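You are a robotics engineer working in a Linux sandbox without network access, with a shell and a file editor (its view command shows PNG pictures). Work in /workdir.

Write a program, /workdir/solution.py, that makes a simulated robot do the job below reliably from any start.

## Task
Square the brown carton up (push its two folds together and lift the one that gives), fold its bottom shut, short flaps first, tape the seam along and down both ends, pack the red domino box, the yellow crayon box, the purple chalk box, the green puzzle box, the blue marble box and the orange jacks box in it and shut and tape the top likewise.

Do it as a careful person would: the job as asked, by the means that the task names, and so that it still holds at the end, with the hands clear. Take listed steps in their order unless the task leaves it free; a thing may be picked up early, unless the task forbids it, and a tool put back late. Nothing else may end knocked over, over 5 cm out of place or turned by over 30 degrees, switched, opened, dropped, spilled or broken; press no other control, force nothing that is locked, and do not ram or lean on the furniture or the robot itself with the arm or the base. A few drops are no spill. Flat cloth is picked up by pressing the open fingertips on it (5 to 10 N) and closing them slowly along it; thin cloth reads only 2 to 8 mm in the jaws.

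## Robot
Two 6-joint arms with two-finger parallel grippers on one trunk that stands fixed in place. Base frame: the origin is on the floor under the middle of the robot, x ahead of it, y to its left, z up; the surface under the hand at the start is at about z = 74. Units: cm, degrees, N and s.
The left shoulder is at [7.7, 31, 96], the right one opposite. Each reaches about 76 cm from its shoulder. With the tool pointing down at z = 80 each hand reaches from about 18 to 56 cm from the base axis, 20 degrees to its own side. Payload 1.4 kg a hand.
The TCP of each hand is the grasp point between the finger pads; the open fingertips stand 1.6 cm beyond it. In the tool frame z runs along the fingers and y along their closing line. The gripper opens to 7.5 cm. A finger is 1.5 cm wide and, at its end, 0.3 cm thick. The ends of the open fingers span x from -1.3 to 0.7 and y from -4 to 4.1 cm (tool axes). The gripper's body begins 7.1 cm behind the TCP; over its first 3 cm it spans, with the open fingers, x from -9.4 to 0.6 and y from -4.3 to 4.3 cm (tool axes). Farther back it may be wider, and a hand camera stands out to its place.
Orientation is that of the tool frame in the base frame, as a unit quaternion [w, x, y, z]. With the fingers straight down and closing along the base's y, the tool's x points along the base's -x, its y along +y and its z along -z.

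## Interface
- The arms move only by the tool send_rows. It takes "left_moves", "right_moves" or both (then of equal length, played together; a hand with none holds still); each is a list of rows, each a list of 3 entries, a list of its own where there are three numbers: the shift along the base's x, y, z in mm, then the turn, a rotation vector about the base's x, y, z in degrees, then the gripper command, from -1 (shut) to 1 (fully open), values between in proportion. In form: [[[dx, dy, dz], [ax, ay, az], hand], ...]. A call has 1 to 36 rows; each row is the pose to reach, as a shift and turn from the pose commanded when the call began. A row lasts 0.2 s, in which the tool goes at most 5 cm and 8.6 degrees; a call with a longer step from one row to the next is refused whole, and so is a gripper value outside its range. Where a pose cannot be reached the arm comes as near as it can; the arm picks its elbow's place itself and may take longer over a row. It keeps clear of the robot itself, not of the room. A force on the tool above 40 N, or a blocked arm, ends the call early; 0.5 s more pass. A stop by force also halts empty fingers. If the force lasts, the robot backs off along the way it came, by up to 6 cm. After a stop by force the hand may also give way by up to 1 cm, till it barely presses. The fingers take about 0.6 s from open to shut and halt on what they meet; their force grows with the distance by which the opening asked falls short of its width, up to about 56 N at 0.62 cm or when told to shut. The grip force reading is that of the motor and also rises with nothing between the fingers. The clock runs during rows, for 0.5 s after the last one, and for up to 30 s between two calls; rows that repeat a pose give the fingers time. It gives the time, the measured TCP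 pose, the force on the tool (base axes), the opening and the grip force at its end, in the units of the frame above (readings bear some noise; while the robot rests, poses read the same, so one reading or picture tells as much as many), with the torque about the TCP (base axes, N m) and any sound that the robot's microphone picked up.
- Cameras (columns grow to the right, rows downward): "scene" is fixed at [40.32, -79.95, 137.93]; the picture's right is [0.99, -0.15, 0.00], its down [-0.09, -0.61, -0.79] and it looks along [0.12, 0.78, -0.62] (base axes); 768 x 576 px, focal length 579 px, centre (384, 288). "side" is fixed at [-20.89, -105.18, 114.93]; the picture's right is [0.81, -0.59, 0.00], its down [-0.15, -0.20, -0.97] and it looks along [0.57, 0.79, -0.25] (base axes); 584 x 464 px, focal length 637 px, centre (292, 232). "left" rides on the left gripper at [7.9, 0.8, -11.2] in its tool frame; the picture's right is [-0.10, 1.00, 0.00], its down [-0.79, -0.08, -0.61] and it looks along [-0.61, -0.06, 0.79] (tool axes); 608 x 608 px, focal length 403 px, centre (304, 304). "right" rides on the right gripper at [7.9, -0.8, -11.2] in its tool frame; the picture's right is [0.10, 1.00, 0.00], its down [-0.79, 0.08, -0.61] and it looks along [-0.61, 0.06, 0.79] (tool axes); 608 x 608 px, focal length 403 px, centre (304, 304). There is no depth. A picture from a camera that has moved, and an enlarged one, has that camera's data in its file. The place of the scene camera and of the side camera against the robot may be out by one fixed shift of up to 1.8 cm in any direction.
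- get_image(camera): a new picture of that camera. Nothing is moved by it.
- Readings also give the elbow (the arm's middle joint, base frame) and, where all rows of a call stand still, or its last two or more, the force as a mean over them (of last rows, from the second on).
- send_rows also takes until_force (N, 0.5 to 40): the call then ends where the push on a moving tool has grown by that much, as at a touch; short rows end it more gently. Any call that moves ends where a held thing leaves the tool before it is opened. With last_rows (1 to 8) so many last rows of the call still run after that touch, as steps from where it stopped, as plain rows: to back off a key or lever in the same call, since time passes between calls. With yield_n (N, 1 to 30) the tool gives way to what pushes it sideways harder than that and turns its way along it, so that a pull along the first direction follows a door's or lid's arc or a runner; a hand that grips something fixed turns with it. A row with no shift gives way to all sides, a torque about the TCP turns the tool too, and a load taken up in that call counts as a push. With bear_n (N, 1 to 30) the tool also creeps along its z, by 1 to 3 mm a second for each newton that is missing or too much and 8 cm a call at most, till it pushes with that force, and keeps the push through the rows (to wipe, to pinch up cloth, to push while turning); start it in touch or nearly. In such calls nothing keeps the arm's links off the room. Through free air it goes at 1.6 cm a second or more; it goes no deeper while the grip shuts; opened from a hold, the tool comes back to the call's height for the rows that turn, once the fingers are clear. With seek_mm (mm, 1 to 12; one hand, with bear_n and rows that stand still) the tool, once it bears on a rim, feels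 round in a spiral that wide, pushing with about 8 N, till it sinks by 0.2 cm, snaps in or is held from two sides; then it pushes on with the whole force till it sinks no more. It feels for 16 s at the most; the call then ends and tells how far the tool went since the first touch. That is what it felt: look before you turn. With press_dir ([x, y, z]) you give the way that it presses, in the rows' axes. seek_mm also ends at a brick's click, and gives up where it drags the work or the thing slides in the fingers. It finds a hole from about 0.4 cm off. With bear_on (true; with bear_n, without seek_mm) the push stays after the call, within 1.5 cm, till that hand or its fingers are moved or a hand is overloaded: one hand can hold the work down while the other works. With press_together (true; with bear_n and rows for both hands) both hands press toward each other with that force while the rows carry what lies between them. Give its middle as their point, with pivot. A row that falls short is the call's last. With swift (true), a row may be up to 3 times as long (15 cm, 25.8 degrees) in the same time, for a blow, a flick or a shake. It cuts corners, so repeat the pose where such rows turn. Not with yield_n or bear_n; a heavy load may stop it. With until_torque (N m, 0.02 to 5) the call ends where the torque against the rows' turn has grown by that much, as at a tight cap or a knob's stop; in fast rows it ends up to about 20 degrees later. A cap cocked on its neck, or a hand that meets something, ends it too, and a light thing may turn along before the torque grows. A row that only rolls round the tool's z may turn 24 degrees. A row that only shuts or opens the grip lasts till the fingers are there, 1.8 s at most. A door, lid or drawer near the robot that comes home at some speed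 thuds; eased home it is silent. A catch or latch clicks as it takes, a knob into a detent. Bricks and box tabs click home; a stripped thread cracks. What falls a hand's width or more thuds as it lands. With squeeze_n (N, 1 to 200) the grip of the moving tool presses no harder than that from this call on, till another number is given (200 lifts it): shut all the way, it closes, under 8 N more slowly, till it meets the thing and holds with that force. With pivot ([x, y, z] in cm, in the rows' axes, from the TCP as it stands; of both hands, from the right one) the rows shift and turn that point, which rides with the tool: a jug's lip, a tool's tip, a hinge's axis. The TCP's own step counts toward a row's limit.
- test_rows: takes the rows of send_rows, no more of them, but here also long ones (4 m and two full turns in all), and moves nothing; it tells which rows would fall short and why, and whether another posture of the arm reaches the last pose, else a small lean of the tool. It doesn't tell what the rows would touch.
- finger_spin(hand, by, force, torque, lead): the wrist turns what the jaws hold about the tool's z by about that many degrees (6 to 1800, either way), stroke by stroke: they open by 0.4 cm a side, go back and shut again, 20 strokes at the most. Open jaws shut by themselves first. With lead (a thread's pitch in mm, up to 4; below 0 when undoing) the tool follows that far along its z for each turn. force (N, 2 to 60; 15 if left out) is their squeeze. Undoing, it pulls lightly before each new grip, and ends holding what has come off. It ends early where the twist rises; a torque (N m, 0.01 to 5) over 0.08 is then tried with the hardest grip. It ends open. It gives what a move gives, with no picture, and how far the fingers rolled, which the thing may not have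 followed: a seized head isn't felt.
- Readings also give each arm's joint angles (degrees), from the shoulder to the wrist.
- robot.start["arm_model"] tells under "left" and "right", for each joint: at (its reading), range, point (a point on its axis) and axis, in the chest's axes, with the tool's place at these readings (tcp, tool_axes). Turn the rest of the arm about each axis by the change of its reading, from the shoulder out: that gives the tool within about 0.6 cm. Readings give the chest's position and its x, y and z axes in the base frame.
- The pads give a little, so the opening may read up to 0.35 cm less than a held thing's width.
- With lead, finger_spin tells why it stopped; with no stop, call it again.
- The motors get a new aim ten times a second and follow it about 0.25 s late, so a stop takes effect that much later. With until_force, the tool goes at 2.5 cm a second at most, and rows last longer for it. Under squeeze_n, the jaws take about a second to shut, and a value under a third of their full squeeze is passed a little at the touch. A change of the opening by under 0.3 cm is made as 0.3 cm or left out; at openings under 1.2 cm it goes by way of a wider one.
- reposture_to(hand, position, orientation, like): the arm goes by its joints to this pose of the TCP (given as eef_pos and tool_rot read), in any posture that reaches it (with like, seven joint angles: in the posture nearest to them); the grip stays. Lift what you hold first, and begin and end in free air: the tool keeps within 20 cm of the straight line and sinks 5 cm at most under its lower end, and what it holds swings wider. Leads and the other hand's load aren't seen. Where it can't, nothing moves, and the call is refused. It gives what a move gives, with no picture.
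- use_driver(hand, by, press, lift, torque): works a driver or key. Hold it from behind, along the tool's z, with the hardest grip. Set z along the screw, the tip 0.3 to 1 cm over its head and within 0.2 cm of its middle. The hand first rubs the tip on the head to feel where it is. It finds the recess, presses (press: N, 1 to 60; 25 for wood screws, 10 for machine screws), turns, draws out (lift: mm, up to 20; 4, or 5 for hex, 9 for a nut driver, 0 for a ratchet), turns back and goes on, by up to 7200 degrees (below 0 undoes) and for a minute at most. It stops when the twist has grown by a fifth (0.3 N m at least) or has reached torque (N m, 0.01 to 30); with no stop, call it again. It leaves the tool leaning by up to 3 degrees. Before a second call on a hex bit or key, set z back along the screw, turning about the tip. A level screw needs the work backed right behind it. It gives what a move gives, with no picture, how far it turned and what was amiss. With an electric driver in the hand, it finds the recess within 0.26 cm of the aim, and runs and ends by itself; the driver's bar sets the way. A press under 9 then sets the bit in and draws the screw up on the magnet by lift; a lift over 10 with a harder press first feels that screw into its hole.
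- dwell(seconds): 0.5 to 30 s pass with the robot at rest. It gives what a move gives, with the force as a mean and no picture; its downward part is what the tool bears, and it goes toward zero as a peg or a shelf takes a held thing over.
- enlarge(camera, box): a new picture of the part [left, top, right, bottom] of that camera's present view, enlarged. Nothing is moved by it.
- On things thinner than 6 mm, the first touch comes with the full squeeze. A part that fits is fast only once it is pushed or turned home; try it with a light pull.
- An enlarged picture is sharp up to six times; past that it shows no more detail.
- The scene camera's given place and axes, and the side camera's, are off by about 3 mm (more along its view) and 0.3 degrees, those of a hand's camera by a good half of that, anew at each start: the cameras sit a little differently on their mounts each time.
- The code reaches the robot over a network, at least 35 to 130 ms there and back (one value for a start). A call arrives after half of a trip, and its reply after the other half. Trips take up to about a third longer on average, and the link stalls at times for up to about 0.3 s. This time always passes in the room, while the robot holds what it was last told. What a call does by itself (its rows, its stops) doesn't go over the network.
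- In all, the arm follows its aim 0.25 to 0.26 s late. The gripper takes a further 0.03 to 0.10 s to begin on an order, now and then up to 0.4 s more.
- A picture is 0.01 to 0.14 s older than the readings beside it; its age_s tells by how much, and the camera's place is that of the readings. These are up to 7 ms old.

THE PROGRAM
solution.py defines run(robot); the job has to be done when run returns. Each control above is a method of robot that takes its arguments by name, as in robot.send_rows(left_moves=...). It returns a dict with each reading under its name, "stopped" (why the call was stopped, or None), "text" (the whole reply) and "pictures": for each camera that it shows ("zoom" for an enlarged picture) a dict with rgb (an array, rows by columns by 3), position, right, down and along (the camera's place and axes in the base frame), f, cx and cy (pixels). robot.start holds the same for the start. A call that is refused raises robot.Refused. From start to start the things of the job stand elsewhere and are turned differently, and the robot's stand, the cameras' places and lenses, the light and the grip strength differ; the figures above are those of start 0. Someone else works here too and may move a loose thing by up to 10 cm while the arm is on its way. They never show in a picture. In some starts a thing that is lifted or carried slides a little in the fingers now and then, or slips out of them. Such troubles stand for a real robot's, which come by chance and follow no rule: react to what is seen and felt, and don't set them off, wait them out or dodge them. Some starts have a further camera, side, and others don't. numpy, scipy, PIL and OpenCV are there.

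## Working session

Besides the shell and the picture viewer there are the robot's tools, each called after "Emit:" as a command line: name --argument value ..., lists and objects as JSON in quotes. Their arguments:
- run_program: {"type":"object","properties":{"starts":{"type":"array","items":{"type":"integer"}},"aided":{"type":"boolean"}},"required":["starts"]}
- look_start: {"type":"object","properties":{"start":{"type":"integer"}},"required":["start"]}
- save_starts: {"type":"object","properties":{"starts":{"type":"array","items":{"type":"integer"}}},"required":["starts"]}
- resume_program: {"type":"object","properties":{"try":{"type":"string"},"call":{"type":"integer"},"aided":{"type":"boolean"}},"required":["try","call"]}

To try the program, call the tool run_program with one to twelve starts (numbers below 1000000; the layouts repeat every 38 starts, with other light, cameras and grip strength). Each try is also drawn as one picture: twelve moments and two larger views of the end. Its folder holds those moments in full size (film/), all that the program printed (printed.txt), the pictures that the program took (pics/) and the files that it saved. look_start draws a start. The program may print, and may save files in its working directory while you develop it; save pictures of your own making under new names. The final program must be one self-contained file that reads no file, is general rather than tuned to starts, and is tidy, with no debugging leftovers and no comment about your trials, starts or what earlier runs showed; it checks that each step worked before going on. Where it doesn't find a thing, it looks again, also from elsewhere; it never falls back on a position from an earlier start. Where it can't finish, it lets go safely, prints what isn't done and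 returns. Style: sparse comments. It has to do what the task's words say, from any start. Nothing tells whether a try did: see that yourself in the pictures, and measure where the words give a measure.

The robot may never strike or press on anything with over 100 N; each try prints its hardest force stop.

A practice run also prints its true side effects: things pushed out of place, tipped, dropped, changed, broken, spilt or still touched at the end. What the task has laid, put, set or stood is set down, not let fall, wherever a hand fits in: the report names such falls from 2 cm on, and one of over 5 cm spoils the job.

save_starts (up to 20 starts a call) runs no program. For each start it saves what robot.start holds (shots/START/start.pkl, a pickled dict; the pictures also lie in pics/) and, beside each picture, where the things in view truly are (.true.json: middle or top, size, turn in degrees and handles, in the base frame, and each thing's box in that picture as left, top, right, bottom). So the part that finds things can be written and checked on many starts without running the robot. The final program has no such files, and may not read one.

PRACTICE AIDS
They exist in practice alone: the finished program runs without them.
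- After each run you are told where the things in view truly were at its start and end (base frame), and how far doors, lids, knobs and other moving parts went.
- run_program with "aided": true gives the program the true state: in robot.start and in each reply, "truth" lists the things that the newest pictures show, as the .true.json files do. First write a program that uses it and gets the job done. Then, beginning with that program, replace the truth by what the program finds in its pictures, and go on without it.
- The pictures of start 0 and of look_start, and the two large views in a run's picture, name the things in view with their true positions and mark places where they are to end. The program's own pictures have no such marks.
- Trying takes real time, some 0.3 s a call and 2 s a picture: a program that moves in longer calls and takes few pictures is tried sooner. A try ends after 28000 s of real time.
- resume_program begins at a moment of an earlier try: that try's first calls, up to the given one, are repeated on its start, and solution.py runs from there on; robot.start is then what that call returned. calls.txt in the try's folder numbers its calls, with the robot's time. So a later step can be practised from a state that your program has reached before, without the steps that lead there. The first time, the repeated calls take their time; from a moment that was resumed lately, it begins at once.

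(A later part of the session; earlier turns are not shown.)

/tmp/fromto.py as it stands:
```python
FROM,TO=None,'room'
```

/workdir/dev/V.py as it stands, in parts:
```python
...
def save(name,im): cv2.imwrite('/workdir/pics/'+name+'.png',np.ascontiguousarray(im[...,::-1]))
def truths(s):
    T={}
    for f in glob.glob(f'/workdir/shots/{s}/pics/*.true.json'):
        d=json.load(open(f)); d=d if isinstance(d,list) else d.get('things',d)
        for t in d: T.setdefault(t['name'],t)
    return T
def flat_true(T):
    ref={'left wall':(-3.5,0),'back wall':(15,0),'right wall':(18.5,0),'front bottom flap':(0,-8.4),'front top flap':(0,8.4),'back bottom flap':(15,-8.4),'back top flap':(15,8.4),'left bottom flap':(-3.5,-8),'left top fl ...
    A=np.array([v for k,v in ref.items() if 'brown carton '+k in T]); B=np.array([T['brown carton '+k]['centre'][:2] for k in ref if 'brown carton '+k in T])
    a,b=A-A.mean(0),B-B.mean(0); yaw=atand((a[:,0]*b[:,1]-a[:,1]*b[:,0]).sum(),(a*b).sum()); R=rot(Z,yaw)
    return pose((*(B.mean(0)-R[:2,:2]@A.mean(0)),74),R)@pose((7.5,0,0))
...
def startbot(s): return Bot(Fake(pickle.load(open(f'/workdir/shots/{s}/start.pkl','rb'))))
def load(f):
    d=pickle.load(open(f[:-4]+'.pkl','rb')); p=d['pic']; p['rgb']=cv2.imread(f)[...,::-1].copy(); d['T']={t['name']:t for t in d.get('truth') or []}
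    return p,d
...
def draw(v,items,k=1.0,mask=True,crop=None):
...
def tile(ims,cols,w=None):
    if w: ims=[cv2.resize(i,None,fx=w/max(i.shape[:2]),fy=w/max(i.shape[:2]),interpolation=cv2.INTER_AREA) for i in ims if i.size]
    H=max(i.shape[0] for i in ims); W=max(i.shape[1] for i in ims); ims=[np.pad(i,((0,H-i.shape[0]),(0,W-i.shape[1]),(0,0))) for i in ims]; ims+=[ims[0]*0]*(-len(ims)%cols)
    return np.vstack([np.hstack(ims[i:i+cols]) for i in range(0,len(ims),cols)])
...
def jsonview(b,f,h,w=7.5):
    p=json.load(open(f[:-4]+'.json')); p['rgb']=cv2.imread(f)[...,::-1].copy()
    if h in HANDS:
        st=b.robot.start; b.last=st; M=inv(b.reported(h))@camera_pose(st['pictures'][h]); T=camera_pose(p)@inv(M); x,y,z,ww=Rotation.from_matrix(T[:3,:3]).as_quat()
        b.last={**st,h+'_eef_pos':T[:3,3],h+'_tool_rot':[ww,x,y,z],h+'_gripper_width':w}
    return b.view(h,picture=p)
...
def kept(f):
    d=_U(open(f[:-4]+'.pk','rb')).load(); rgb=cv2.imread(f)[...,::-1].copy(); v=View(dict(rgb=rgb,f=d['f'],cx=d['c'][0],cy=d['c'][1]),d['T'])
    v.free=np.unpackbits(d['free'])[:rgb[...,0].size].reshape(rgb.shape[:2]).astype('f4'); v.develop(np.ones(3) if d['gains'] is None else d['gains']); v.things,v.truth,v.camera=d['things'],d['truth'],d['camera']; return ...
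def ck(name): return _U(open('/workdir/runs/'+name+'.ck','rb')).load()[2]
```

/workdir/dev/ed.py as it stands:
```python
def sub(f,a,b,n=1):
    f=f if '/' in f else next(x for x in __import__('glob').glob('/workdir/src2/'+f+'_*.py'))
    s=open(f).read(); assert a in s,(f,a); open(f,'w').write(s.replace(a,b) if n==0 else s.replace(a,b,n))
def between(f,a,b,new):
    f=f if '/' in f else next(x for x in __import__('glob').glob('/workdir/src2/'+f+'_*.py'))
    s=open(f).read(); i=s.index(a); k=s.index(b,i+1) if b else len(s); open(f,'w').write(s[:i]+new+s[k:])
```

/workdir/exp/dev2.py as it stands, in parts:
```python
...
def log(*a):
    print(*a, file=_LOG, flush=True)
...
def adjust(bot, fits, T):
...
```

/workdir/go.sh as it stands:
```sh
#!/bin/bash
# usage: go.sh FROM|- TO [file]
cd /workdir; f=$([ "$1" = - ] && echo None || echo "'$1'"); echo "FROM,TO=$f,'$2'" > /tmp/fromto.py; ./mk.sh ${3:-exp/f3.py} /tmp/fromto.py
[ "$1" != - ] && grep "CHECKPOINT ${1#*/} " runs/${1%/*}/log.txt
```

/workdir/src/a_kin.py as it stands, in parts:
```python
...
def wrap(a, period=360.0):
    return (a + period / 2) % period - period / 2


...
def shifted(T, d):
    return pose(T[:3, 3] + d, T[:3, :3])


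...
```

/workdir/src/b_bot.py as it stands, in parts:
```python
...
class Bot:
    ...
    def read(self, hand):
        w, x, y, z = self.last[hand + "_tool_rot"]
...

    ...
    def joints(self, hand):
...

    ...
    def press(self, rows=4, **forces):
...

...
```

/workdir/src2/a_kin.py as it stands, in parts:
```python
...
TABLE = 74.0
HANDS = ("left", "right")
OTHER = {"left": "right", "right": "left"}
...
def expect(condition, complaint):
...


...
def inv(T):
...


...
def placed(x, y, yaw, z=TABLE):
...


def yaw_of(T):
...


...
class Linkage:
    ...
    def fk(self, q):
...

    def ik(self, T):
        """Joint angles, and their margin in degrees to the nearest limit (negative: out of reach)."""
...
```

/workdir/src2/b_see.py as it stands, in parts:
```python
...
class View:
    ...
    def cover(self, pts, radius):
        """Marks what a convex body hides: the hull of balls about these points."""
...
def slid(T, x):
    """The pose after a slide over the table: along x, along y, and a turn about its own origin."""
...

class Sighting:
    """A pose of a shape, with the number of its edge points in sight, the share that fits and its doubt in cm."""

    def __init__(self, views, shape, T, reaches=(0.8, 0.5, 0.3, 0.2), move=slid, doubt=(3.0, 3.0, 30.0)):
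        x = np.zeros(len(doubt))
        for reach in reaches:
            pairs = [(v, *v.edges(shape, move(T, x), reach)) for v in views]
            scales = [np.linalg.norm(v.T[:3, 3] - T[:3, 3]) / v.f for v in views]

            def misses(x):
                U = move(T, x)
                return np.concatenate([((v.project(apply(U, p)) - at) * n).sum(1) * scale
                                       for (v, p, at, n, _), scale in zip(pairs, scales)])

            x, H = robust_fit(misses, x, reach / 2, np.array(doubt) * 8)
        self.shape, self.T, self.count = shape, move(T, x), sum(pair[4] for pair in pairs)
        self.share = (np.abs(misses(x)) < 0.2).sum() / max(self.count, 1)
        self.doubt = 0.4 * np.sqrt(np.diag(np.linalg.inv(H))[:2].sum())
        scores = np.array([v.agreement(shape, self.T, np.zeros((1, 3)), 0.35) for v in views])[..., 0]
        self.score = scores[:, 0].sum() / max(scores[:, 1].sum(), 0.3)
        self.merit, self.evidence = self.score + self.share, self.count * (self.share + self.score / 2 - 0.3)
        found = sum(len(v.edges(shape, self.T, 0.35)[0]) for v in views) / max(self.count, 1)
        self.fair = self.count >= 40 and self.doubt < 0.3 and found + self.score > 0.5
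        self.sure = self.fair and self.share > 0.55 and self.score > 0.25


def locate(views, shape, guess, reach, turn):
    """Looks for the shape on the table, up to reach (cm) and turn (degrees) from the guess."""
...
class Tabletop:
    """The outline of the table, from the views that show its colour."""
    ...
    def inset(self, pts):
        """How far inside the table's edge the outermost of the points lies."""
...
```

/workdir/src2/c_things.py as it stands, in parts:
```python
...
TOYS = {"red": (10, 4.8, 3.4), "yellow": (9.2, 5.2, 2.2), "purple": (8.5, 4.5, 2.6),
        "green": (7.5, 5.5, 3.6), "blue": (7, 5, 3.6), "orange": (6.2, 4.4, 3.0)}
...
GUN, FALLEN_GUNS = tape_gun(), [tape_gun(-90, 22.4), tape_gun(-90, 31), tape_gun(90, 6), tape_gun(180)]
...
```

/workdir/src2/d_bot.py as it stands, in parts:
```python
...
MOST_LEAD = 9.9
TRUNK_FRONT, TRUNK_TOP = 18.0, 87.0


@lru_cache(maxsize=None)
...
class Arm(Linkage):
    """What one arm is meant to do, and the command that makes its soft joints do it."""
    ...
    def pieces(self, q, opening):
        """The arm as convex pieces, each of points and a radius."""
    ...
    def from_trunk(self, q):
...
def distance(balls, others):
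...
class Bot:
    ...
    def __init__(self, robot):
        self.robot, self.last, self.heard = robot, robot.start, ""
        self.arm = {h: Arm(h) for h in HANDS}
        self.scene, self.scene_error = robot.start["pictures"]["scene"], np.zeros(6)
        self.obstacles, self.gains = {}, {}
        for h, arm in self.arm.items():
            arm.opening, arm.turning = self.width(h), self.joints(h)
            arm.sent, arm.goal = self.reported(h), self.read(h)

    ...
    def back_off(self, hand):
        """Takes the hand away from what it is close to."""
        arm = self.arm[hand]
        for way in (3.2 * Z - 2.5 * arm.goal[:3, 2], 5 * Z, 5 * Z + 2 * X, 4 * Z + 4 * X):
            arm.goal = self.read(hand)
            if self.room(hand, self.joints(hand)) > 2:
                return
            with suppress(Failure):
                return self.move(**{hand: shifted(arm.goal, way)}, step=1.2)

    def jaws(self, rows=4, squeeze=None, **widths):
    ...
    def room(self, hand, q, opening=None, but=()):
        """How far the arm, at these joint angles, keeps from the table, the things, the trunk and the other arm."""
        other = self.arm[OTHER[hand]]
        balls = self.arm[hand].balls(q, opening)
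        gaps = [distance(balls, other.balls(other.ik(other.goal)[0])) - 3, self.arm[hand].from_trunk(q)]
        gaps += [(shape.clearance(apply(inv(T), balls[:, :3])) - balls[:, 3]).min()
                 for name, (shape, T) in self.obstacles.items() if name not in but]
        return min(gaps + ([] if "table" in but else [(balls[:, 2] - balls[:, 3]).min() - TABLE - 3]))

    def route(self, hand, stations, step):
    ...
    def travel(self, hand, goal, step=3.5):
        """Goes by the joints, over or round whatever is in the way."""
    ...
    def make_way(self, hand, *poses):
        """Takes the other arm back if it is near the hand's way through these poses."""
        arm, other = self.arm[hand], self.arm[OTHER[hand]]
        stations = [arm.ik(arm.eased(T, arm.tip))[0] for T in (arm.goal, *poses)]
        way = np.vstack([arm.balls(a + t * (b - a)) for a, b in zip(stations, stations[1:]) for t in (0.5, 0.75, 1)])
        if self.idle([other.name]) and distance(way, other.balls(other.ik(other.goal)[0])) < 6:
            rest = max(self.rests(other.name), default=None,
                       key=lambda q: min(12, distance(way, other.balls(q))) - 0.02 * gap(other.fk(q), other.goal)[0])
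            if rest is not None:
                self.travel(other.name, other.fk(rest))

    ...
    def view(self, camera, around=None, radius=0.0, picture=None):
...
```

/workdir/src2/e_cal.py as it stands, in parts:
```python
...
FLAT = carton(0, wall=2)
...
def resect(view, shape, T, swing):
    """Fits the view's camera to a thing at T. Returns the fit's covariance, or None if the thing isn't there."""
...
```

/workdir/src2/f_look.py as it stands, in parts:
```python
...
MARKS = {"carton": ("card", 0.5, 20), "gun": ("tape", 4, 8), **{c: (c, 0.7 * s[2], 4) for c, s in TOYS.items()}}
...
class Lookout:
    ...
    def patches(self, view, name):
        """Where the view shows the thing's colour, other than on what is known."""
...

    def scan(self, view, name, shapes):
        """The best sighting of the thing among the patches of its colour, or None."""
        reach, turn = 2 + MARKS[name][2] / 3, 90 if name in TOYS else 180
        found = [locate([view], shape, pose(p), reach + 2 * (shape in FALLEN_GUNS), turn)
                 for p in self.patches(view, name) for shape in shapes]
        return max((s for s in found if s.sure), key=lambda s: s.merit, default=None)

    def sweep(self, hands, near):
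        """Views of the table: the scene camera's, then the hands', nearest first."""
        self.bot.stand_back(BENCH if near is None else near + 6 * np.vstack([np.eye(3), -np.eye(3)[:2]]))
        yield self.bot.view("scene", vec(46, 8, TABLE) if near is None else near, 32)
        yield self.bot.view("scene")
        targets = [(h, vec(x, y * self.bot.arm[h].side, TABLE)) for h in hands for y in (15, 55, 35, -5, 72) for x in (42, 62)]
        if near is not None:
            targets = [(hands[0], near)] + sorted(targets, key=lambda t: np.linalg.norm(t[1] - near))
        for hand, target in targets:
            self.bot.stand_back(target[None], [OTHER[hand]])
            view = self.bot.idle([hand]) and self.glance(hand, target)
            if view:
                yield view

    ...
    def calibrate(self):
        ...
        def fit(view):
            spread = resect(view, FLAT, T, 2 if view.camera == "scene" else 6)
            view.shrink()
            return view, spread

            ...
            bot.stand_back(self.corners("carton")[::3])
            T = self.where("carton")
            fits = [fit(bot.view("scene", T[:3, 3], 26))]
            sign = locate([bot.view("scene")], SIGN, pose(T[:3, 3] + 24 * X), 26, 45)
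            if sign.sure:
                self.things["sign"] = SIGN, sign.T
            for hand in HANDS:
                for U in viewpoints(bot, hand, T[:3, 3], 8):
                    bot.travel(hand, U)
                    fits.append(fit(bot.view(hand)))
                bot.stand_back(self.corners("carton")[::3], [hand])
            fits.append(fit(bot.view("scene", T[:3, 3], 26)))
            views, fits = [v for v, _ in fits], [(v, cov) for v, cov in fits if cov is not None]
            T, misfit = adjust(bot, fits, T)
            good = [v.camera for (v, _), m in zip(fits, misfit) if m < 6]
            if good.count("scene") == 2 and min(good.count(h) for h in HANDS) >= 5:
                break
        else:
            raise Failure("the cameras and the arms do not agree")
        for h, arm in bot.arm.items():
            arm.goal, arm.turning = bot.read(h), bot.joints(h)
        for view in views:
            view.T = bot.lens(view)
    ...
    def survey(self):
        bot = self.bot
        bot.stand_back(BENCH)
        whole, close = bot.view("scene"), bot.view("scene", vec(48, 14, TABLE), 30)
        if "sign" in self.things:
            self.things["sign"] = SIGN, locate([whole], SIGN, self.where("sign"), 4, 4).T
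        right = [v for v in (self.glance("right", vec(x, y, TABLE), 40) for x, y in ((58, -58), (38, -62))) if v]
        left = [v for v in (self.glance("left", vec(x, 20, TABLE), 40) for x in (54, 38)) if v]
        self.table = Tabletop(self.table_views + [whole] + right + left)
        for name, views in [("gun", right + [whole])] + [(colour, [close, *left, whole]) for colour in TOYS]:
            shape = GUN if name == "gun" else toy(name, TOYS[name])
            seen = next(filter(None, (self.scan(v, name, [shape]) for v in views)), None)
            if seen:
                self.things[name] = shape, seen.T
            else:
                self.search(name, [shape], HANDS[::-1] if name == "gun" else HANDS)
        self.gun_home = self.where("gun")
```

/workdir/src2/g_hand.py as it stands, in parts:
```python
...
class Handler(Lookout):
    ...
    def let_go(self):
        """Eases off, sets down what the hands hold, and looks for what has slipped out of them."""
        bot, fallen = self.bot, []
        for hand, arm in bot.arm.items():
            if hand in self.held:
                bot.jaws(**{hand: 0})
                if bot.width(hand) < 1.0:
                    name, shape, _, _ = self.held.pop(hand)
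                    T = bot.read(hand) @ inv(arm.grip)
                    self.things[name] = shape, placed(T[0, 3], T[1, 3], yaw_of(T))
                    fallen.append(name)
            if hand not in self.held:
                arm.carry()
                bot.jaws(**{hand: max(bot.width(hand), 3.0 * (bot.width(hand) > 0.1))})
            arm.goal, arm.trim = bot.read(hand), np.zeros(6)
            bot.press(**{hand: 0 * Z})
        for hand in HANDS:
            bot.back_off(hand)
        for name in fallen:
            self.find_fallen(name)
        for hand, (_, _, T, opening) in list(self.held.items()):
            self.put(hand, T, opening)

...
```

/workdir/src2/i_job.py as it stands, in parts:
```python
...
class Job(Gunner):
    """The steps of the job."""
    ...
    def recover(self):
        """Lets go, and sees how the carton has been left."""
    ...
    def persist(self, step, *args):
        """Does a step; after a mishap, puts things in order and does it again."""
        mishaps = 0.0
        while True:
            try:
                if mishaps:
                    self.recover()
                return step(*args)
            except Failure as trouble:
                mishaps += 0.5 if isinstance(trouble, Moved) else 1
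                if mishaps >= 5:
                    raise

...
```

View /workdir/pics/a.png

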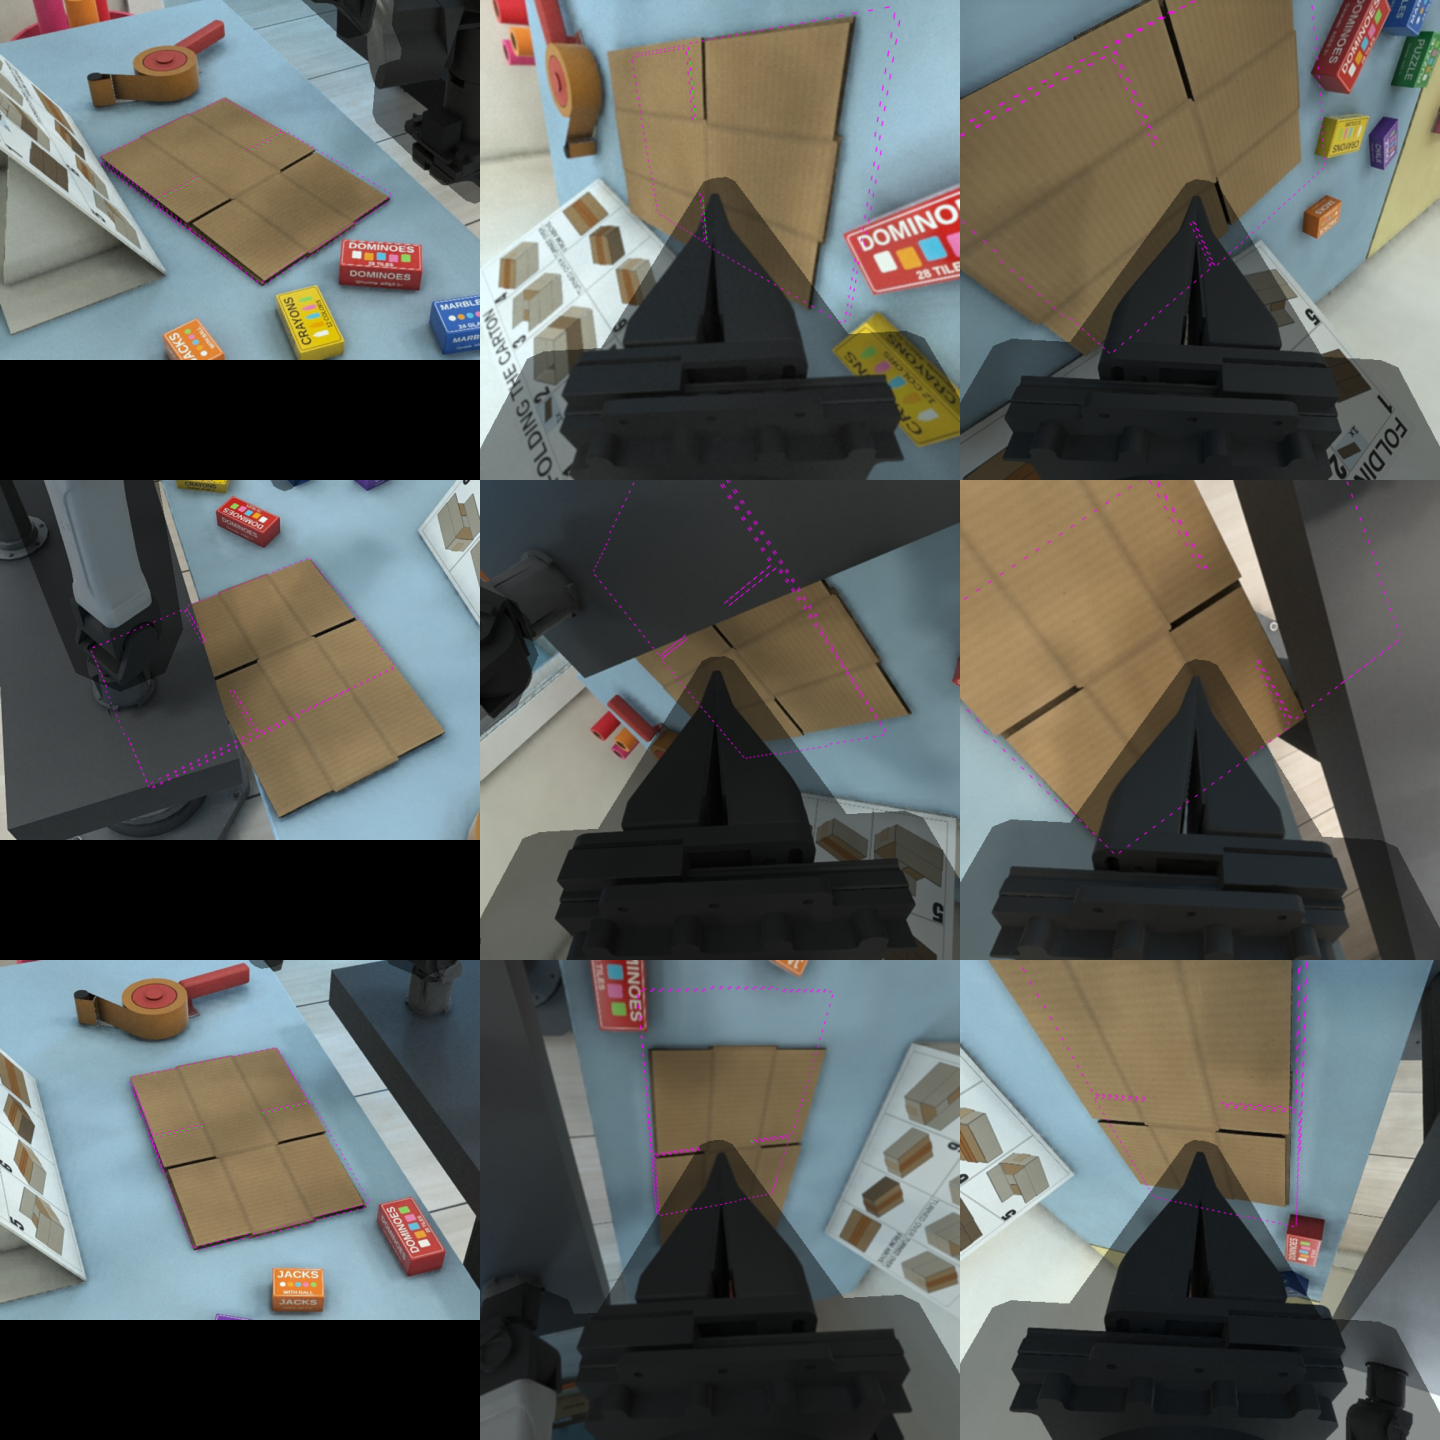

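```bash
cd /workdir; ls runs/101_start19/*.png | tail -14 | xargs -n1 basename| tr '\n' ' '; cat > /tmp/a.py <<'E'
exec(open('/workdir/dev/V.py').read())
ims=[]; j=ck('101_start19/survey')
for f in sorted(glob.glob('runs/101_start19/s*_survey*.png')+glob.glob('runs/101_start19/s*listcomp*.png')+glob.glob('runs/101_start19/s*genexpr*.png'))[:6]:
    v=kept(f); ims.append(draw(v,[j.things['gun']])); print(f)
save('a',tile(ims,3,420))
E
python3 /tmp/a.py; sed -n 1,40p dev/gunfind.py
```

```text
s056_calibrate_right.png s057_calibrate_right.png s058_calibrate_right.png s059_calibrate_right.png s060_calibrate_scene.png s061_survey_scene.png s062_survey_scene.png s063_survey_right.png s064_survey_right.png s065_survey_left.png s066_survey_left.png s067_take_right.png s068_search_scene.png s069_see_carton_scene.png runs/101_start19/s061_survey_scene.png
runs/101_start19/s062_survey_scene.png
runs/101_start19/s063_survey_right.png
runs/101_start19/s064_survey_right.png
runs/101_start19/s065_survey_left.png
runs/101_start19/s066_survey_left.png
import sys,pickle,glob,time,numpy as np,cv2
G={'__name__':'solution'}; exec(compile(open('/workdir/solution.py').read(),'solution.py','exec'),G); import os
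for f in sys.argv[1:]:
    u=G['_U'](open(f[:-3]+'pk','rb')); u.robot=None; d=u.load(); rgb=cv2.imread(f)[...,::-1].copy()
    v=G['View'](dict(rgb=rgb,f=d['f'],cx=d['c'][0],cy=d['c'][1]),d['T']); v.free=np.unpackbits(d['free']).reshape(rgb.shape[:2]).astype('f4'); v.develop(np.ones(3) if d['gains'] is None else d['gains']); v.camera=d['camera']
    j=G['Job'].__new__(G['Job']); j.things=d['things']; j.table=None; t=time.time()
    s=j.scan(v,'gun',[G['GUN'],*G['FALLEN_GUNS']]); tr=d['truth'].get('red tape gun')
    print(f[-32:],s and (s.shape.roll,G['show'](s.T),s.count,round(s.share,2),round(s.score,2)),tr and (tr['centre'],tr['yaw'],tr['tilt']),f'{time.time()-t:.0f}s')
```

View /workdir/pics/a.png

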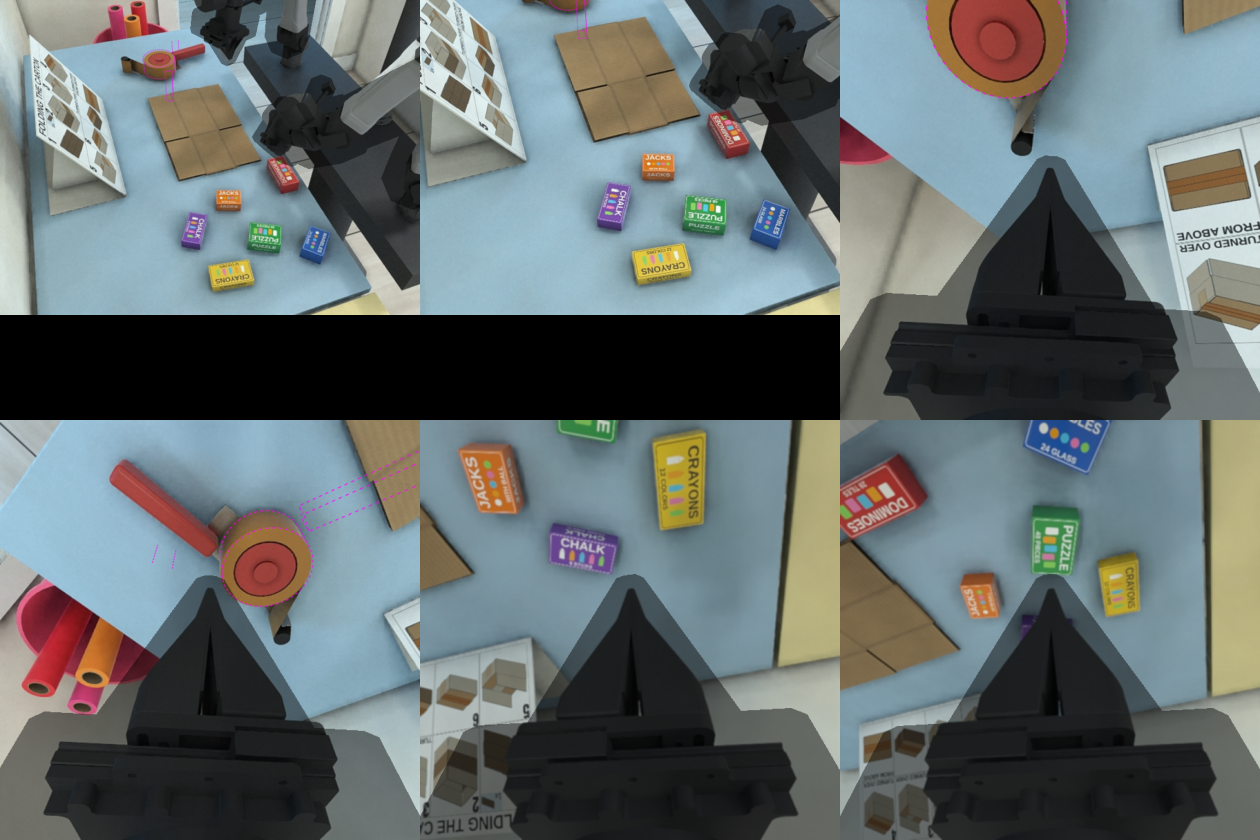

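```bash
cd /workdir; cat dev/ed.py; cat > /tmp/a.py <<'E'
exec(open('/workdir/dev/V.py').read())
TRUNK=np.array(list(product((-8,18),(-40,40),(80,87))),float)
def test(v,Tt,tag):
    v.cover(TRUNK,0.5)
    j=Job.__new__(Job); j.things={}; j.table=None; t=time.time(); out=[]
    for p in j.patches(v,'carton')[:1]:
        for yaw in (0,90,180,270):
            s=locate([v],FLAT,placed(*p[:2],yaw),8.7,45)
            def lift(T,x): return shifted(slid(T,x),x[3]*Z)
            s2=Sighting([v],FLAT,s.T,(0.8,0.5,0.3,0.2,0.15),lift,(3,3,30,.3))
            out.append((s.merit,s2.merit,s2.evidence,round(wrap(yaw_of(s2.T)-yaw_of(Tt))),s.sure,s2.sure))
    ok=[o for o in out if abs(o[3])<5]; bad=[o for o in out if abs(o[3])>=5]
    print(tag,'right',[np.round(o[:3],2) for o in ok][:1],'wrong',[(np.round(o[:3],2),o[3]) for o in sorted(bad,key=lambda o:-o[1])[:2]],len(j.patches(v,'carton')),f'{time.time()-t:.0f}s',flush=True)
for s in (10,16,19):
    v=kept(f'runs/101_start{s}/s001_search_scene.png'); test(v,flat_true(truths(s)),f'z{s}')
for s in range(0,38):
    b=startbot(s); v=b.view('scene',picture=b.last['pictures']['scene']); test(v,flat_true(truths(s)),s)
E
python3 /tmp/a.py
```

```text
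def sub(f,a,b,n=1):
    f=f if '/' in f else next(x for x in __import__('glob').glob('/workdir/src2/'+f+'_*.py'))
    s=open(f).read(); assert a in s,(f,a); open(f,'w').write(s.replace(a,b) if n==0 else s.replace(a,b,n))
def between(f,a,b,new):
    f=f if '/' in f else next(x for x in __import__('glob').glob('/workdir/src2/'+f+'_*.py'))
    s=open(f).read(); i=s.index(a); k=s.index(b,i+1) if b else len(s); open(f,'w').write(s[:i]+new+s[k:])
z10 right [array([  0.98,   1.68, 270.59])] wrong [(array([  1.12,   1.12, 152.71]), 179), (array([ 0.54,  0.51, 32.83]), -91)] 1 1s
z16 right [array([ 1.78,  1.78, 96.72])] wrong [(array([ 1.07,  1.08, 28.77]), 91), (array([ 1.13,  1.03, 33.39]), -178)] 3 1s
z19 right [array([  1.12,   1.83, 302.94])] wrong [(array([  1.33,   1.33, 194.62]), 180), (array([ 0.68,  0.72, 77.78]), 89)] 2 1s
0 right [array([  1.11,   1.73, 216.98])] wrong [(array([ 0.76,  0.79, 65.29]), -180), (array([ 0.3 ,  0.28, -7.56]), -90)] 4 1s
1 right [array([  1.58,   1.8 , 278.71])] wrong [(array([  1.05,   1.03, 125.42]), -178), (array([ 0.51,  0.51, 36.21]), 91)] 2 1s
2 right [array([  1.16,   1.28, 166.23])] wrong [(array([ 0.83,  0.87, 75.3 ]), -179), (array([ 0.48,  0.46, 21.18]), 90)] 4 1s
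3 right [array([  1.15,   1.79, 226.26])] wrong [(array([  0.96,   0.95, 100.33]), 180), (array([ 0.46,  0.44, 15.94]), -90)] 3 1s
4 right [array([  1.35,   1.71, 203.17])] wrong [(array([  1.13,   1.14, 115.95]), 180), (array([0.29, 0.29, 0.07]), -89)] 2 1s
5 right [array([  1.13,   1.75, 273.18])] wrong [(array([ 0.78,  0.78, 88.31]), -179), (array([ 0.45,  0.44, 21.69]), -91)] 2 1s
6 right [array([  1.49,   1.52, 224.73])] wrong [(array([  0.96,   0.93, 107.2 ]), -177), (array([ 0.73,  0.81, 84.06]), 180)] 3 1s
7 right [array([  1.2 ,   1.69, 264.39])] wrong [(array([ 0.83,  0.87, 95.  ]), -178), (array([ 0.83,  0.86, 94.  ]), -178)] 1 1s
8 right [array([  1.46,   1.67, 203.83])] wrong [(array([ 0.83,  0.85, 79.65]), 180), (array([ 0.33,  0.31, -0.09]), -90)] 4 1s
9 right [array([  1.17,   1.71, 265.19])] wrong [(array([ 0.67,  0.7 , 75.85]), 179), (array([ 0.68,  0.7 , 75.81]), 179)] 2 1s
10 right [array([  0.99,   1.67, 268.91])] wrong [(array([  1.13,   1.05, 135.42]), 180), (array([ 0.48,  0.48, 30.63]), -90)] 1 1s
11 right [array([  1.59,   1.84, 299.23])] wrong [(array([  1.11,   1.12, 160.37]), -180), (array([ 0.56,  0.54, 44.12]), 90)] 4 1s
12 right [array([  1.19,   1.44, 201.04])] wrong [(array([ 0.89,  0.88, 93.96]), -177), (array([0.38, 0.31, 0.26]), 90)] 3 1s
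13 right [array([  1.66,   1.74, 220.78])] wrong [(array([  1.06,   1.06, 102.99]), -180), (array([ 0.18,  0.25, -3.24]), -91)] 2 1s
14 right [array([  1.15,   1.79, 286.89])] wrong [(array([  0.89,   0.9 , 108.15]), -179), (array([ 0.59,  0.61, 46.35]), -90)] 4 1s
15 right [array([  1.53,   1.78, 286.6 ])] wrong [(array([  0.96,   0.97, 124.88]), -179), (array([ 0.52,  0.53, 36.68]), 89)] 2 1s
16 right [array([  1.86,   1.86, 176.78])] wrong [(array([ 0.95,  0.99, 79.47]), -178), (array([ 0.59,  0.6 , 51.57]), -91)] 3 1s
17 right [array([  1.42,   1.76, 224.86])] wrong [(array([ 0.91,  0.91, 90.76]), 180), (array([0.36, 0.33, 4.53]), 90)] 2 1s
18 right [array([  1.14,   1.73, 214.78])] wrong [(array([ 0.81,  0.79, 68.6 ]), -180), (array([ 0.28,  0.29, -4.34]), 90)] 4 1s
19 right [array([  1.02,   1.78, 290.62])] wrong [(array([  1.25,   1.25, 177.  ]), 180), (array([ 0.67,  0.64, 61.53]), 90)] 2 1s
20 right [array([  1.55,   1.84, 304.01])] wrong [(array([  1.13,   1.15, 152.25]), 179), (array([  1.14,   1.15, 150.22]), 179)] 2 1s
21 right [array([  1.72,   1.87, 300.33])] wrong [(array([  1.  ,   1.02, 134.17]), -179), (array([ 0.55,  0.56, 48.63]), 90)] 2 1s
22 right [array([  1.25,   1.81, 280.85])] wrong [(array([  1.06,   1.05, 129.64]), -180), (array([ 0.41,  0.4 , 13.29]), 90)] 2 1s
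23 right [array([  1.17,   1.82, 293.06])] wrong [(array([ 0.82,  0.78, 86.39]), -179), (array([ 0.52,  0.51, 35.89]), 91)] 1 1s
24 right [array([  1.77,   1.78, 211.42])] wrong [(array([ 0.95,  0.96, 85.61]), -180), (array([ 0.3 ,  0.29, -7.95]), -91)] 4 1s
25 right [array([  1.34,   1.64, 233.29])] wrong [(array([  1.2 ,   1.2 , 140.29]), 180), (array([ 0.36,  0.35, 12.42]), 90)] 2 1s
26 right [array([  1.68,   1.82, 287.67])] wrong [(array([  1.19,   1.21, 161.12]), -179), (array([ 0.37,  0.37, 16.28]), -90)] 3 1s
27 right [array([  1.1 ,   1.75, 291.78])] wrong [(array([  1.04,   1.  , 126.82]), 179), (array([ 0.45,  0.46, 29.61]), 89)] 2 1s
28 right [array([  1.36,   1.79, 247.81])] wrong [(array([  1.13,   1.14, 116.64]), -179), (array([ 0.45,  0.46, 39.42]), 88)] 2 1s
29 right [array([  1.67,   1.84, 285.74])] wrong [(array([  1.03,   1.02, 124.44]), -180), (array([ 0.59,  0.62, 36.02]), -90)] 4 1s
30 right [array([  1.58,   1.81, 291.95])] wrong [(array([  0.93,   1.03, 121.19]), -177), (array([  0.93,   1.02, 118.11]), -177)] 1 1s
31 right [array([  1.34,   1.92, 316.8 ])] wrong [(array([  0.96,   1.04, 131.89]), -178), (array([  0.96,   1.03, 130.86]), -178)] 4 1s
32 right [array([  1.  ,   1.26, 157.54])] wrong [(array([ 0.83,  0.83, 81.91]), 177), (array([ 0.48,  0.49, 12.46]), -90)] 4 1s
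33 right [array([  1.52,   1.66, 178.53])] wrong [(array([ 1.27,  1.21, 97.32]), 180), (array([ 0.56,  0.5 , 30.29]), -90)] 2 1s
34 right [array([  1.22,   1.73, 269.69])] wrong [(array([  0.88,   0.88, 112.78]), -179), (array([ 0.62,  0.61, 47.06]), -90)] 2 1s
35 right [array([  1.05,   1.54, 231.61])] wrong [(array([ 0.9 ,  0.89, 99.72]), -179), (array([ 0.3 ,  0.3 , -7.54]), 91)] 3 1s
36 right [array([  1.27,   1.52, 157.8 ])] wrong [(array([ 1.04,  1.05, 77.09]), 180), (array([ 0.29,  0.27, -6.54]), 90)] 3 1s
37 right [array([  1.52,   1.88, 305.99])] wrong [(array([  1.1 ,   1.09, 147.49]), -180), (array([ 0.57,  0.57, 53.8 ]), 90)] 2 1s
```

```bash
cd /workdir; cat > /tmp/a.py <<'E'
exec(open('/workdir/dev/V.py').read())
f=open('runs/101_start10/joints.pk','rb'); R=[]
while True:
    try: R.append(pickle.load(f))
    except EOFError: break
A={h:Arm(h) for h in HANDS}
def near(ql,qr):
    out=[]
    for i,(p,r) in enumerate(A['left'].pieces(ql,0)):
        for k,(q,s) in enumerate(A['right'].pieces(qr,0)):
            out.append((round(np.linalg.norm(p[:,None]-q,axis=2).min()-r-s,1),i,k))
    return sorted(out)[:3]
for n,name,k,d in R[-32:]:
    if name=='send_rows': print(n,[x for x in k if 'moves' in x],d['left'][1].round(),d['right'][1].round(),near(d['left'][1],d['right'][1]))
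E
python3 /tmp/a.py | cut -c1-250 | sed 's/np.float64//g'; grep -n "" runs/101_start10/trace.txt | tail -22 | cut -c1-150
```

```text
128 ['left_moves'] [ 29.   2. 147. -23.  52.  87.] [-44.   7. 130.  55.  34.  90.] [((33.4), 0, 0), ((33.6), 1, 0), ((33.7), 0, 1)]
131 ['left_moves'] [ 48.  26. 102.  12.  82. 102.] [-44.   7. 130.  55.  34.  90.] [((19.1), 0, 0), ((19.2), 1, 0), ((19.3), 0, 1)]
134 ['left_moves'] [ 17.  16. 109.  24.  38. 105.] [-44.   7. 130.  55.  34.  90.] [((35.1), 0, 0), ((35.1), 1, 0), ((35.3), 0, 1)]
137 ['right_moves'] [ 17.  16. 109.  23.  38. 105.] [ 27.  15.  93.  72. 106. -70.] [((12.5), 0, 2), ((12.6), 1, 2), ((14.1), 1, 0)]
138 ['right_moves'] [ 17.  16. 109.  24.  38. 105.] [  43.   17.   84.   76.  124. -108.] [((8.5), 1, 2), ((8.6), 0, 2), ((9.0), 7, 4)]
141 ['right_moves'] [ 17.  16. 109.  24.  38. 105.] [ -6. -12. 133.  38.  73. -76.] [((27.2), 1, 2), ((27.3), 0, 2), ((27.7), 0, 0)]
144 ['right_moves'] [ 17.  16. 109.  24.  38. 105.] [ 27.  17.  85.  76. 104.  -7.] [((11.5), 0, 2), ((11.5), 1, 2), ((15.3), 0, 3)]
147 ['right_moves'] [ 17.  16. 109.  24.  38. 105.] [ 61.  29. 102.  68. 140.   5.] [((8.0), 1, 2), ((8.3), 0, 2), ((9.2), 7, 4)]
150 ['right_moves'] [ 17.  16. 109.  24.  38. 105.] [ 48.  30.  94.  72. 126.  16.] [((4.9), 7, 4), ((5.7), 7, 5), ((5.8), 1, 4)]
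151 ['left_moves'] [ 17.  16. 109.  24.  38. 105.] [ 48.  31.  94.  72. 125.  17.] [((4.8), 7, 4), ((5.6), 7, 5), ((5.8), 1, 4)]
152 ['left_moves'] [ 17.  16. 109.  24.  38. 105.] [ 48.  31.  94.  72. 125.  17.] [((4.8), 7, 4), ((5.6), 7, 5), ((5.9), 1, 4)]
153 ['right_moves'] [ 17.  16. 109.  24.  38. 105.] [ 48.  31.  94.  72. 125.  17.] [((4.8), 7, 4), ((5.6), 7, 5), ((5.8), 1, 4)]
154 ['right_moves'] [ 17.  16. 109.  24.  38. 105.] [ 48.  30.  94.  72. 125.  17.] [((4.7), 7, 4), ((5.5), 7, 5), ((5.9), 1, 4)]
155 ['left_moves', 'right_moves'] [ 17.  16. 109.  24.  38. 105.] [ 48.  30.  94.  72. 125.  17.] [((4.7), 7, 4), ((5.5), 7, 5), ((5.9), 1, 4)]
159 ['left_moves'] [ 16.  16. 111.  26.  38. 104.] [ 48.  30.  94.  72. 125.  17.] [((5.1), 7, 4), ((5.9), 1, 4), ((5.9), 7, 5)]
160 ['left_moves'] [ 16.  15. 111.  26.  38. 104.] [ 48.  30.  94.  72. 125.  17.] [((5.1), 7, 4), ((5.7), 1, 4), ((5.9), 0, 4)]
161 ['left_moves'] [ 16.  15. 111.  26.  38. 104.] [ 48.  30.  94.  72. 125.  17.] [((5.1), 7, 4), ((5.7), 1, 4), ((5.9), 0, 4)]
162 ['left_moves'] [ 16.  15. 111.  26.  38. 104.] [ 48.  30.  94.  72. 125.  17.] [((5.1), 7, 4), ((5.8), 1, 4), ((5.9), 7, 5)]
163 ['left_moves'] [ 16.  15. 111.  26.  38. 104.] [ 48.  30.  94.  72. 125.  17.] [((5.1), 7, 4), ((5.8), 1, 4), ((5.9), 0, 4)]
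164 ['right_moves'] [ 16.  15. 111.  26.  38. 104.] [ 48.  30.  94.  72. 125.  17.] [((5.1), 7, 4), ((5.8), 1, 4), ((5.9), 7, 5)]
165 ['right_moves'] [ 16.  15. 111.  26.  38. 104.] [ 48.  30.  94.  72. 125.  16.] [((5.1), 7, 4), ((5.8), 1, 4), ((5.9), 7, 5)]
166 ['left_moves', 'right_moves'] [ 16.  15. 111.  26.  38. 104.] [ 48.  30.  94.  72. 125.  16.] [((5.1), 7, 4), ((5.8), 1, 4), ((5.9), 7, 5)]
171 ['left_moves'] [ 15.  12. 114.  29.  38. 103.] [ 48.  30.  94.  72. 125.  17.] [((5.3), 1, 4), ((5.5), 0, 4), ((5.7), 7, 4)]
172 ['left_moves'] [ 15.  12. 114.  29.  38. 102.] [ 48.  30.  94.  72. 125.  17.] [((5.3), 1, 4), ((5.4), 0, 4), ((5.7), 7, 4)]
173 ['left_moves'] [ 15.  12. 114.  29.  38. 102.] [ 48.  30.  94.  72. 125.  17.] [((5.2), 1, 4), ((5.4), 0, 4), ((5.6), 7, 4)]
43:134 calibrate:1176>travel:889 l [41.3  2.4 99.6] e[ 0.1  0.2 -0.6] r1 w0.0
44:138 calibrate:1176>travel:889 r [ 41.7 -13.  102.2] e[ 0.   0.1 -0.1] r0 w0.0
45:141 calibrate:1176>travel:889 r [ 35.4 -30.8  90.3] e[-0.   0.2 -0. ] r0 w0.0
46:144 calibrate:1176>travel:889 r [ 35.7 -18.9  96.8] e[-0.  -0.  -0.1] r0 w0.0
47:147 calibrate:1176>travel:889 r [ 29.6 -12.1  89.7] e[-0.1  0.2 -0.2] r1 w0.0
48:150 calibrate:1176>travel:889 r [ 31.2 -14.2  88.3] e[0. 0. 0.] r0 w0.0
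49:151 let_go:1359>jaws:834 l [41.1  2.5 99.6] e[-0.1  0.2 -0.6] r1 w0.0
50:152 recover:2380>let_go:1361 l [41.1  2.6 99.2] e[-0.1  0.1 -0.4] r1 w0.0
51:153 let_go:1359>jaws:834 r [ 31.  -14.1  88.2] e[-0.1  0.1 -0.1] r1 w0.0
52:154 recover:2380>let_go:1361 r [ 31.  -14.   88.3] e[-0.   0.1  0.1] r0 w0.0
53:155 search:1119>jaws:834 l [41.   2.6 99.2] e[-0.  0. -0.] r0 w0.0 r [ 31.  -14.   88.3] e[-0. -0.  0.] r0 w0.0
54:159 calibrate:1176>travel:889 l [40.2  3.4 98.4] e[0. 0. 0.] r0 w0.0
55:160 let_go:1359>jaws:834 l [40.1  3.4 98.6] e[-0.1  0.   0.2] r0 w0.0
56:161 recover:2380>let_go:1361 l [40.1  3.4 98.6] e[0. 0. 0.] r0 w0.0
57:162 let_go:1359>jaws:834 l [40.1  3.5 98.6] e[-0.  0.  0.] r0 w0.0
58:163 recover:2380>let_go:1361 l [40.1  3.5 98.6] e[-0.  0.  0.] r0 w0.0
59:164 let_go:1359>jaws:834 r [ 31.  -13.9  88.4] e[0.  0.  0.1] r0 w0.0
60:165 recover:2380>let_go:1361 r [ 31.  -13.9  88.4] e[-0.  0.  0.] r0 w0.0
61:166 search:1119>jaws:834 l [40.1  3.5 98.6] e[-0.  0.  0.] r0 w0.0 r [ 31.  -13.9  88.4] e[-0. -0.  0.] r0 w0.0
62:171 calibrate:1176>travel:889 l [38.9  4.6 99.1] e[0. 0. 0.] r0 w0.0
63:172 let_go:1359>jaws:834 l [38.8  4.6 99.1] e[-0.1  0.  -0. ] r0 w0.0
64:173 recover:2380>let_go:1361 l [38.8  4.6 99.1] e[0. 0. 0.] r0 w0.0
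```

```bash
cd /workdir; cat > /tmp/e.py <<'E'
exec(open('/workdir/dev/ed.py').read())
sub('b','''class Sighting:
    """A pose of a shape, with the number of its edge points in sight, the share that fits and its doubt in cm."""
''','''def floated(T, x):
    return shifted(slid(T, x), x[3] * Z)


class Sighting:
    """A pose of a shape, with the number of its edge points in sight, the share that fits and its doubt in cm."""
''')
sub('b','''        self.score = scores[:, 0].sum() / max(scores[:, 1].sum(), 0.3)
''','''        self.score, self.shown = scores[:, 0].sum() / max(scores[:, 1].sum(), 0.3), scores[:, 1].max()
''')
between('f','    def scan(self','    def sweep','''    def scan(self, view, name, shapes):
        """The best sighting of the thing among the patches of its colour, or None."""
        reach, found = 2 + MARKS[name][2] / 3, []
        view.cover(TRUNK, 0.5)
        for p, shape, yaw in product(self.patches(view, name), shapes, range(0, 180 if name in TOYS else 360, 90)):
            seen = locate([view], shape, placed(*p[:2], yaw), reach + 2 * (shape in FALLEN_GUNS), 45)
            if self.table is None and name == "carton":
                # the camera's height is not yet known well
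                seen = Sighting([view], shape, seen.T, move=floated, doubt=(3, 3, 30, 0.3))
                seen.T[2, 3] = TABLE
            if seen.sure and (name != "gun" or seen.shown > 0.65):
                found.append(seen)
        return max(found, key=lambda s: s.merit, default=None)

''')
sub('d','TRUNK_FRONT, TRUNK_TOP = 18.0, 87.0\n','TRUNK_FRONT, TRUNK_TOP = 18.0, 87.0\nTRUNK = np.array(list(product((-8, TRUNK_FRONT), (-40, 40), (80, TRUNK_TOP))))\n')
sub('f','''            spread = resect(view''','''            view.cover(TRUNK, 0.5)
            spread = resect(view''')
sub('f','''                    bot.travel(hand, U)
                    fits.append''','''                    bot.make_way(hand, U)
                    bot.travel(hand, U)
                    fits.append''')
sub('f','''            T, misfit = adjust(bot, fits, T)
''','''            expect(len(fits) > 3, "the cameras do not show the carton where it was found")
            T, misfit = adjust(bot, fits, T)
''')
sub('f','''            seen = next(filter(None, (self.scan(v, name, [shape]) for v in views)), None)
''','''            seen = max(filter(None, (self.scan(v, name, [shape]) for v in views)), key=lambda s: s.evidence, default=None)
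''')
sub('f','''        self.table = Tabletop(self.table_views + [whole] + right + left)
''','''        self.table = bot.table = Tabletop(self.table_views + [whole] + right + left)
''')
sub('d','self.obstacles, self.gains = {}, {}','self.obstacles, self.gains, self.table = {}, {}, None')
sub('d','''        other = self.arm[OTHER[hand]]
        balls = self.arm[hand].balls(q, opening)
        gaps = [distance(balls, other.balls(other.ik(other.goal)[0])) - 3, self.arm[hand].from_trunk(q)]
''','''        arm, other = self.arm[hand], self.arm[OTHER[hand]]
        balls = arm.balls(q, opening)
        gaps = [distance(balls, other.balls(other.ik(other.goal)[0])) - 4.5, arm.from_trunk(q)]
''')
sub('d','''        return min(gaps + ([] if "table" in but else [(balls[:, 2] - balls[:, 3]).min() - TABLE - 3]))
''','''        if "table" not in but:
            gaps.append((balls[:, 2] - balls[:, 3]).min() - TABLE - 3)
            if arm.weight:
                gaps.append(self.table.inset([(arm.fk(q) @ inv(arm.grip))[:3, 3]]) - 3)
        return min(gaps)
''')
sub('d','''        """How far the arm, at these joint angles, keeps from the table, the things, the trunk and the other arm."""''',
'''        """How far the arm, at these joint angles, keeps from all else, and its load from the table's edge."""''')
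sub('d','other.balls(other.ik(other.goal)[0])) < 6:','other.balls(other.ik(other.goal)[0])) < 7.5:')
sub('g','''            bot.press(**{hand: 0 * Z})
        for hand in HANDS:''','''            with suppress(Failure):
                bot.press(**{hand: 0 * Z})
        for hand in HANDS:''')
sub('i','''            except Failure as trouble:
                mishaps''','''            except Exception as trouble:
                mishaps''')
sub('i','''            except Failure as trouble:
                print("While''','''            except Exception as trouble:
                print("While''')
sub('i','''        except Failure as trouble:
            print(f"Stopped''','''        except Exception as trouble:
            print(f"Stopped''')
E
python3 /tmp/e.py; cat >> exp/dev2.py <<'E'
_persist=Job.persist
def _persisting(self,step,*a):
    def loud(f):
        def g(*a):
            try: return f(*a)
            except Failure: raise
            except Exception as e:
                log('  !! FAIL CRASH',repr(e)[:150],[(f.name,f.lineno) for f in traceback.extract_tb(e.__traceback__)][-4:]); raise
        return g
    self.recover=loud(lambda:Job.recover(self))
    try: return _persist(self,loud(step),*a)
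    finally: del self.recover
Job.persist=_persisting
E
sed -i 's/^    if hasattr(j,.spot.): j.__dict__/    j.bot.table=j.table\n&/' exp/dev2.py; ./go.sh - end; cat dry.sh; (time ./dry.sh 0,1,2,3,4,5,6,7,8,9,10,11,12,13,14,15,16,17,18 -f -e > /tmp/d1.txt 2>&1 &  ./dry.sh 19,20,21,22,23,24,25,26,27,28,29,30,32,33,34,35,36,37 -f -e > /tmp/d2.txt 2>&1; wait); cat /tmp/d1.txt /tmp/d2.txt | cut -c1-220
```

```text
built
#!/bin/bash
cd /workdir; python3 dev/dry.py "$@" 2>&1 | cut -c1-210 | awk '/^[0-9]+:/{printf "\n%s %s ",$1,($0 ~ /\{.+\}/)?substr($0,index($0,"{")):""; next}{gsub(/  !! /,""); printf "| %s ",substr($0,1,130)}' | cut -c1-330; echo
Still running in the background as job /tmp/bash_jobs.1000/2881344d4c98 (pid 2864).
```

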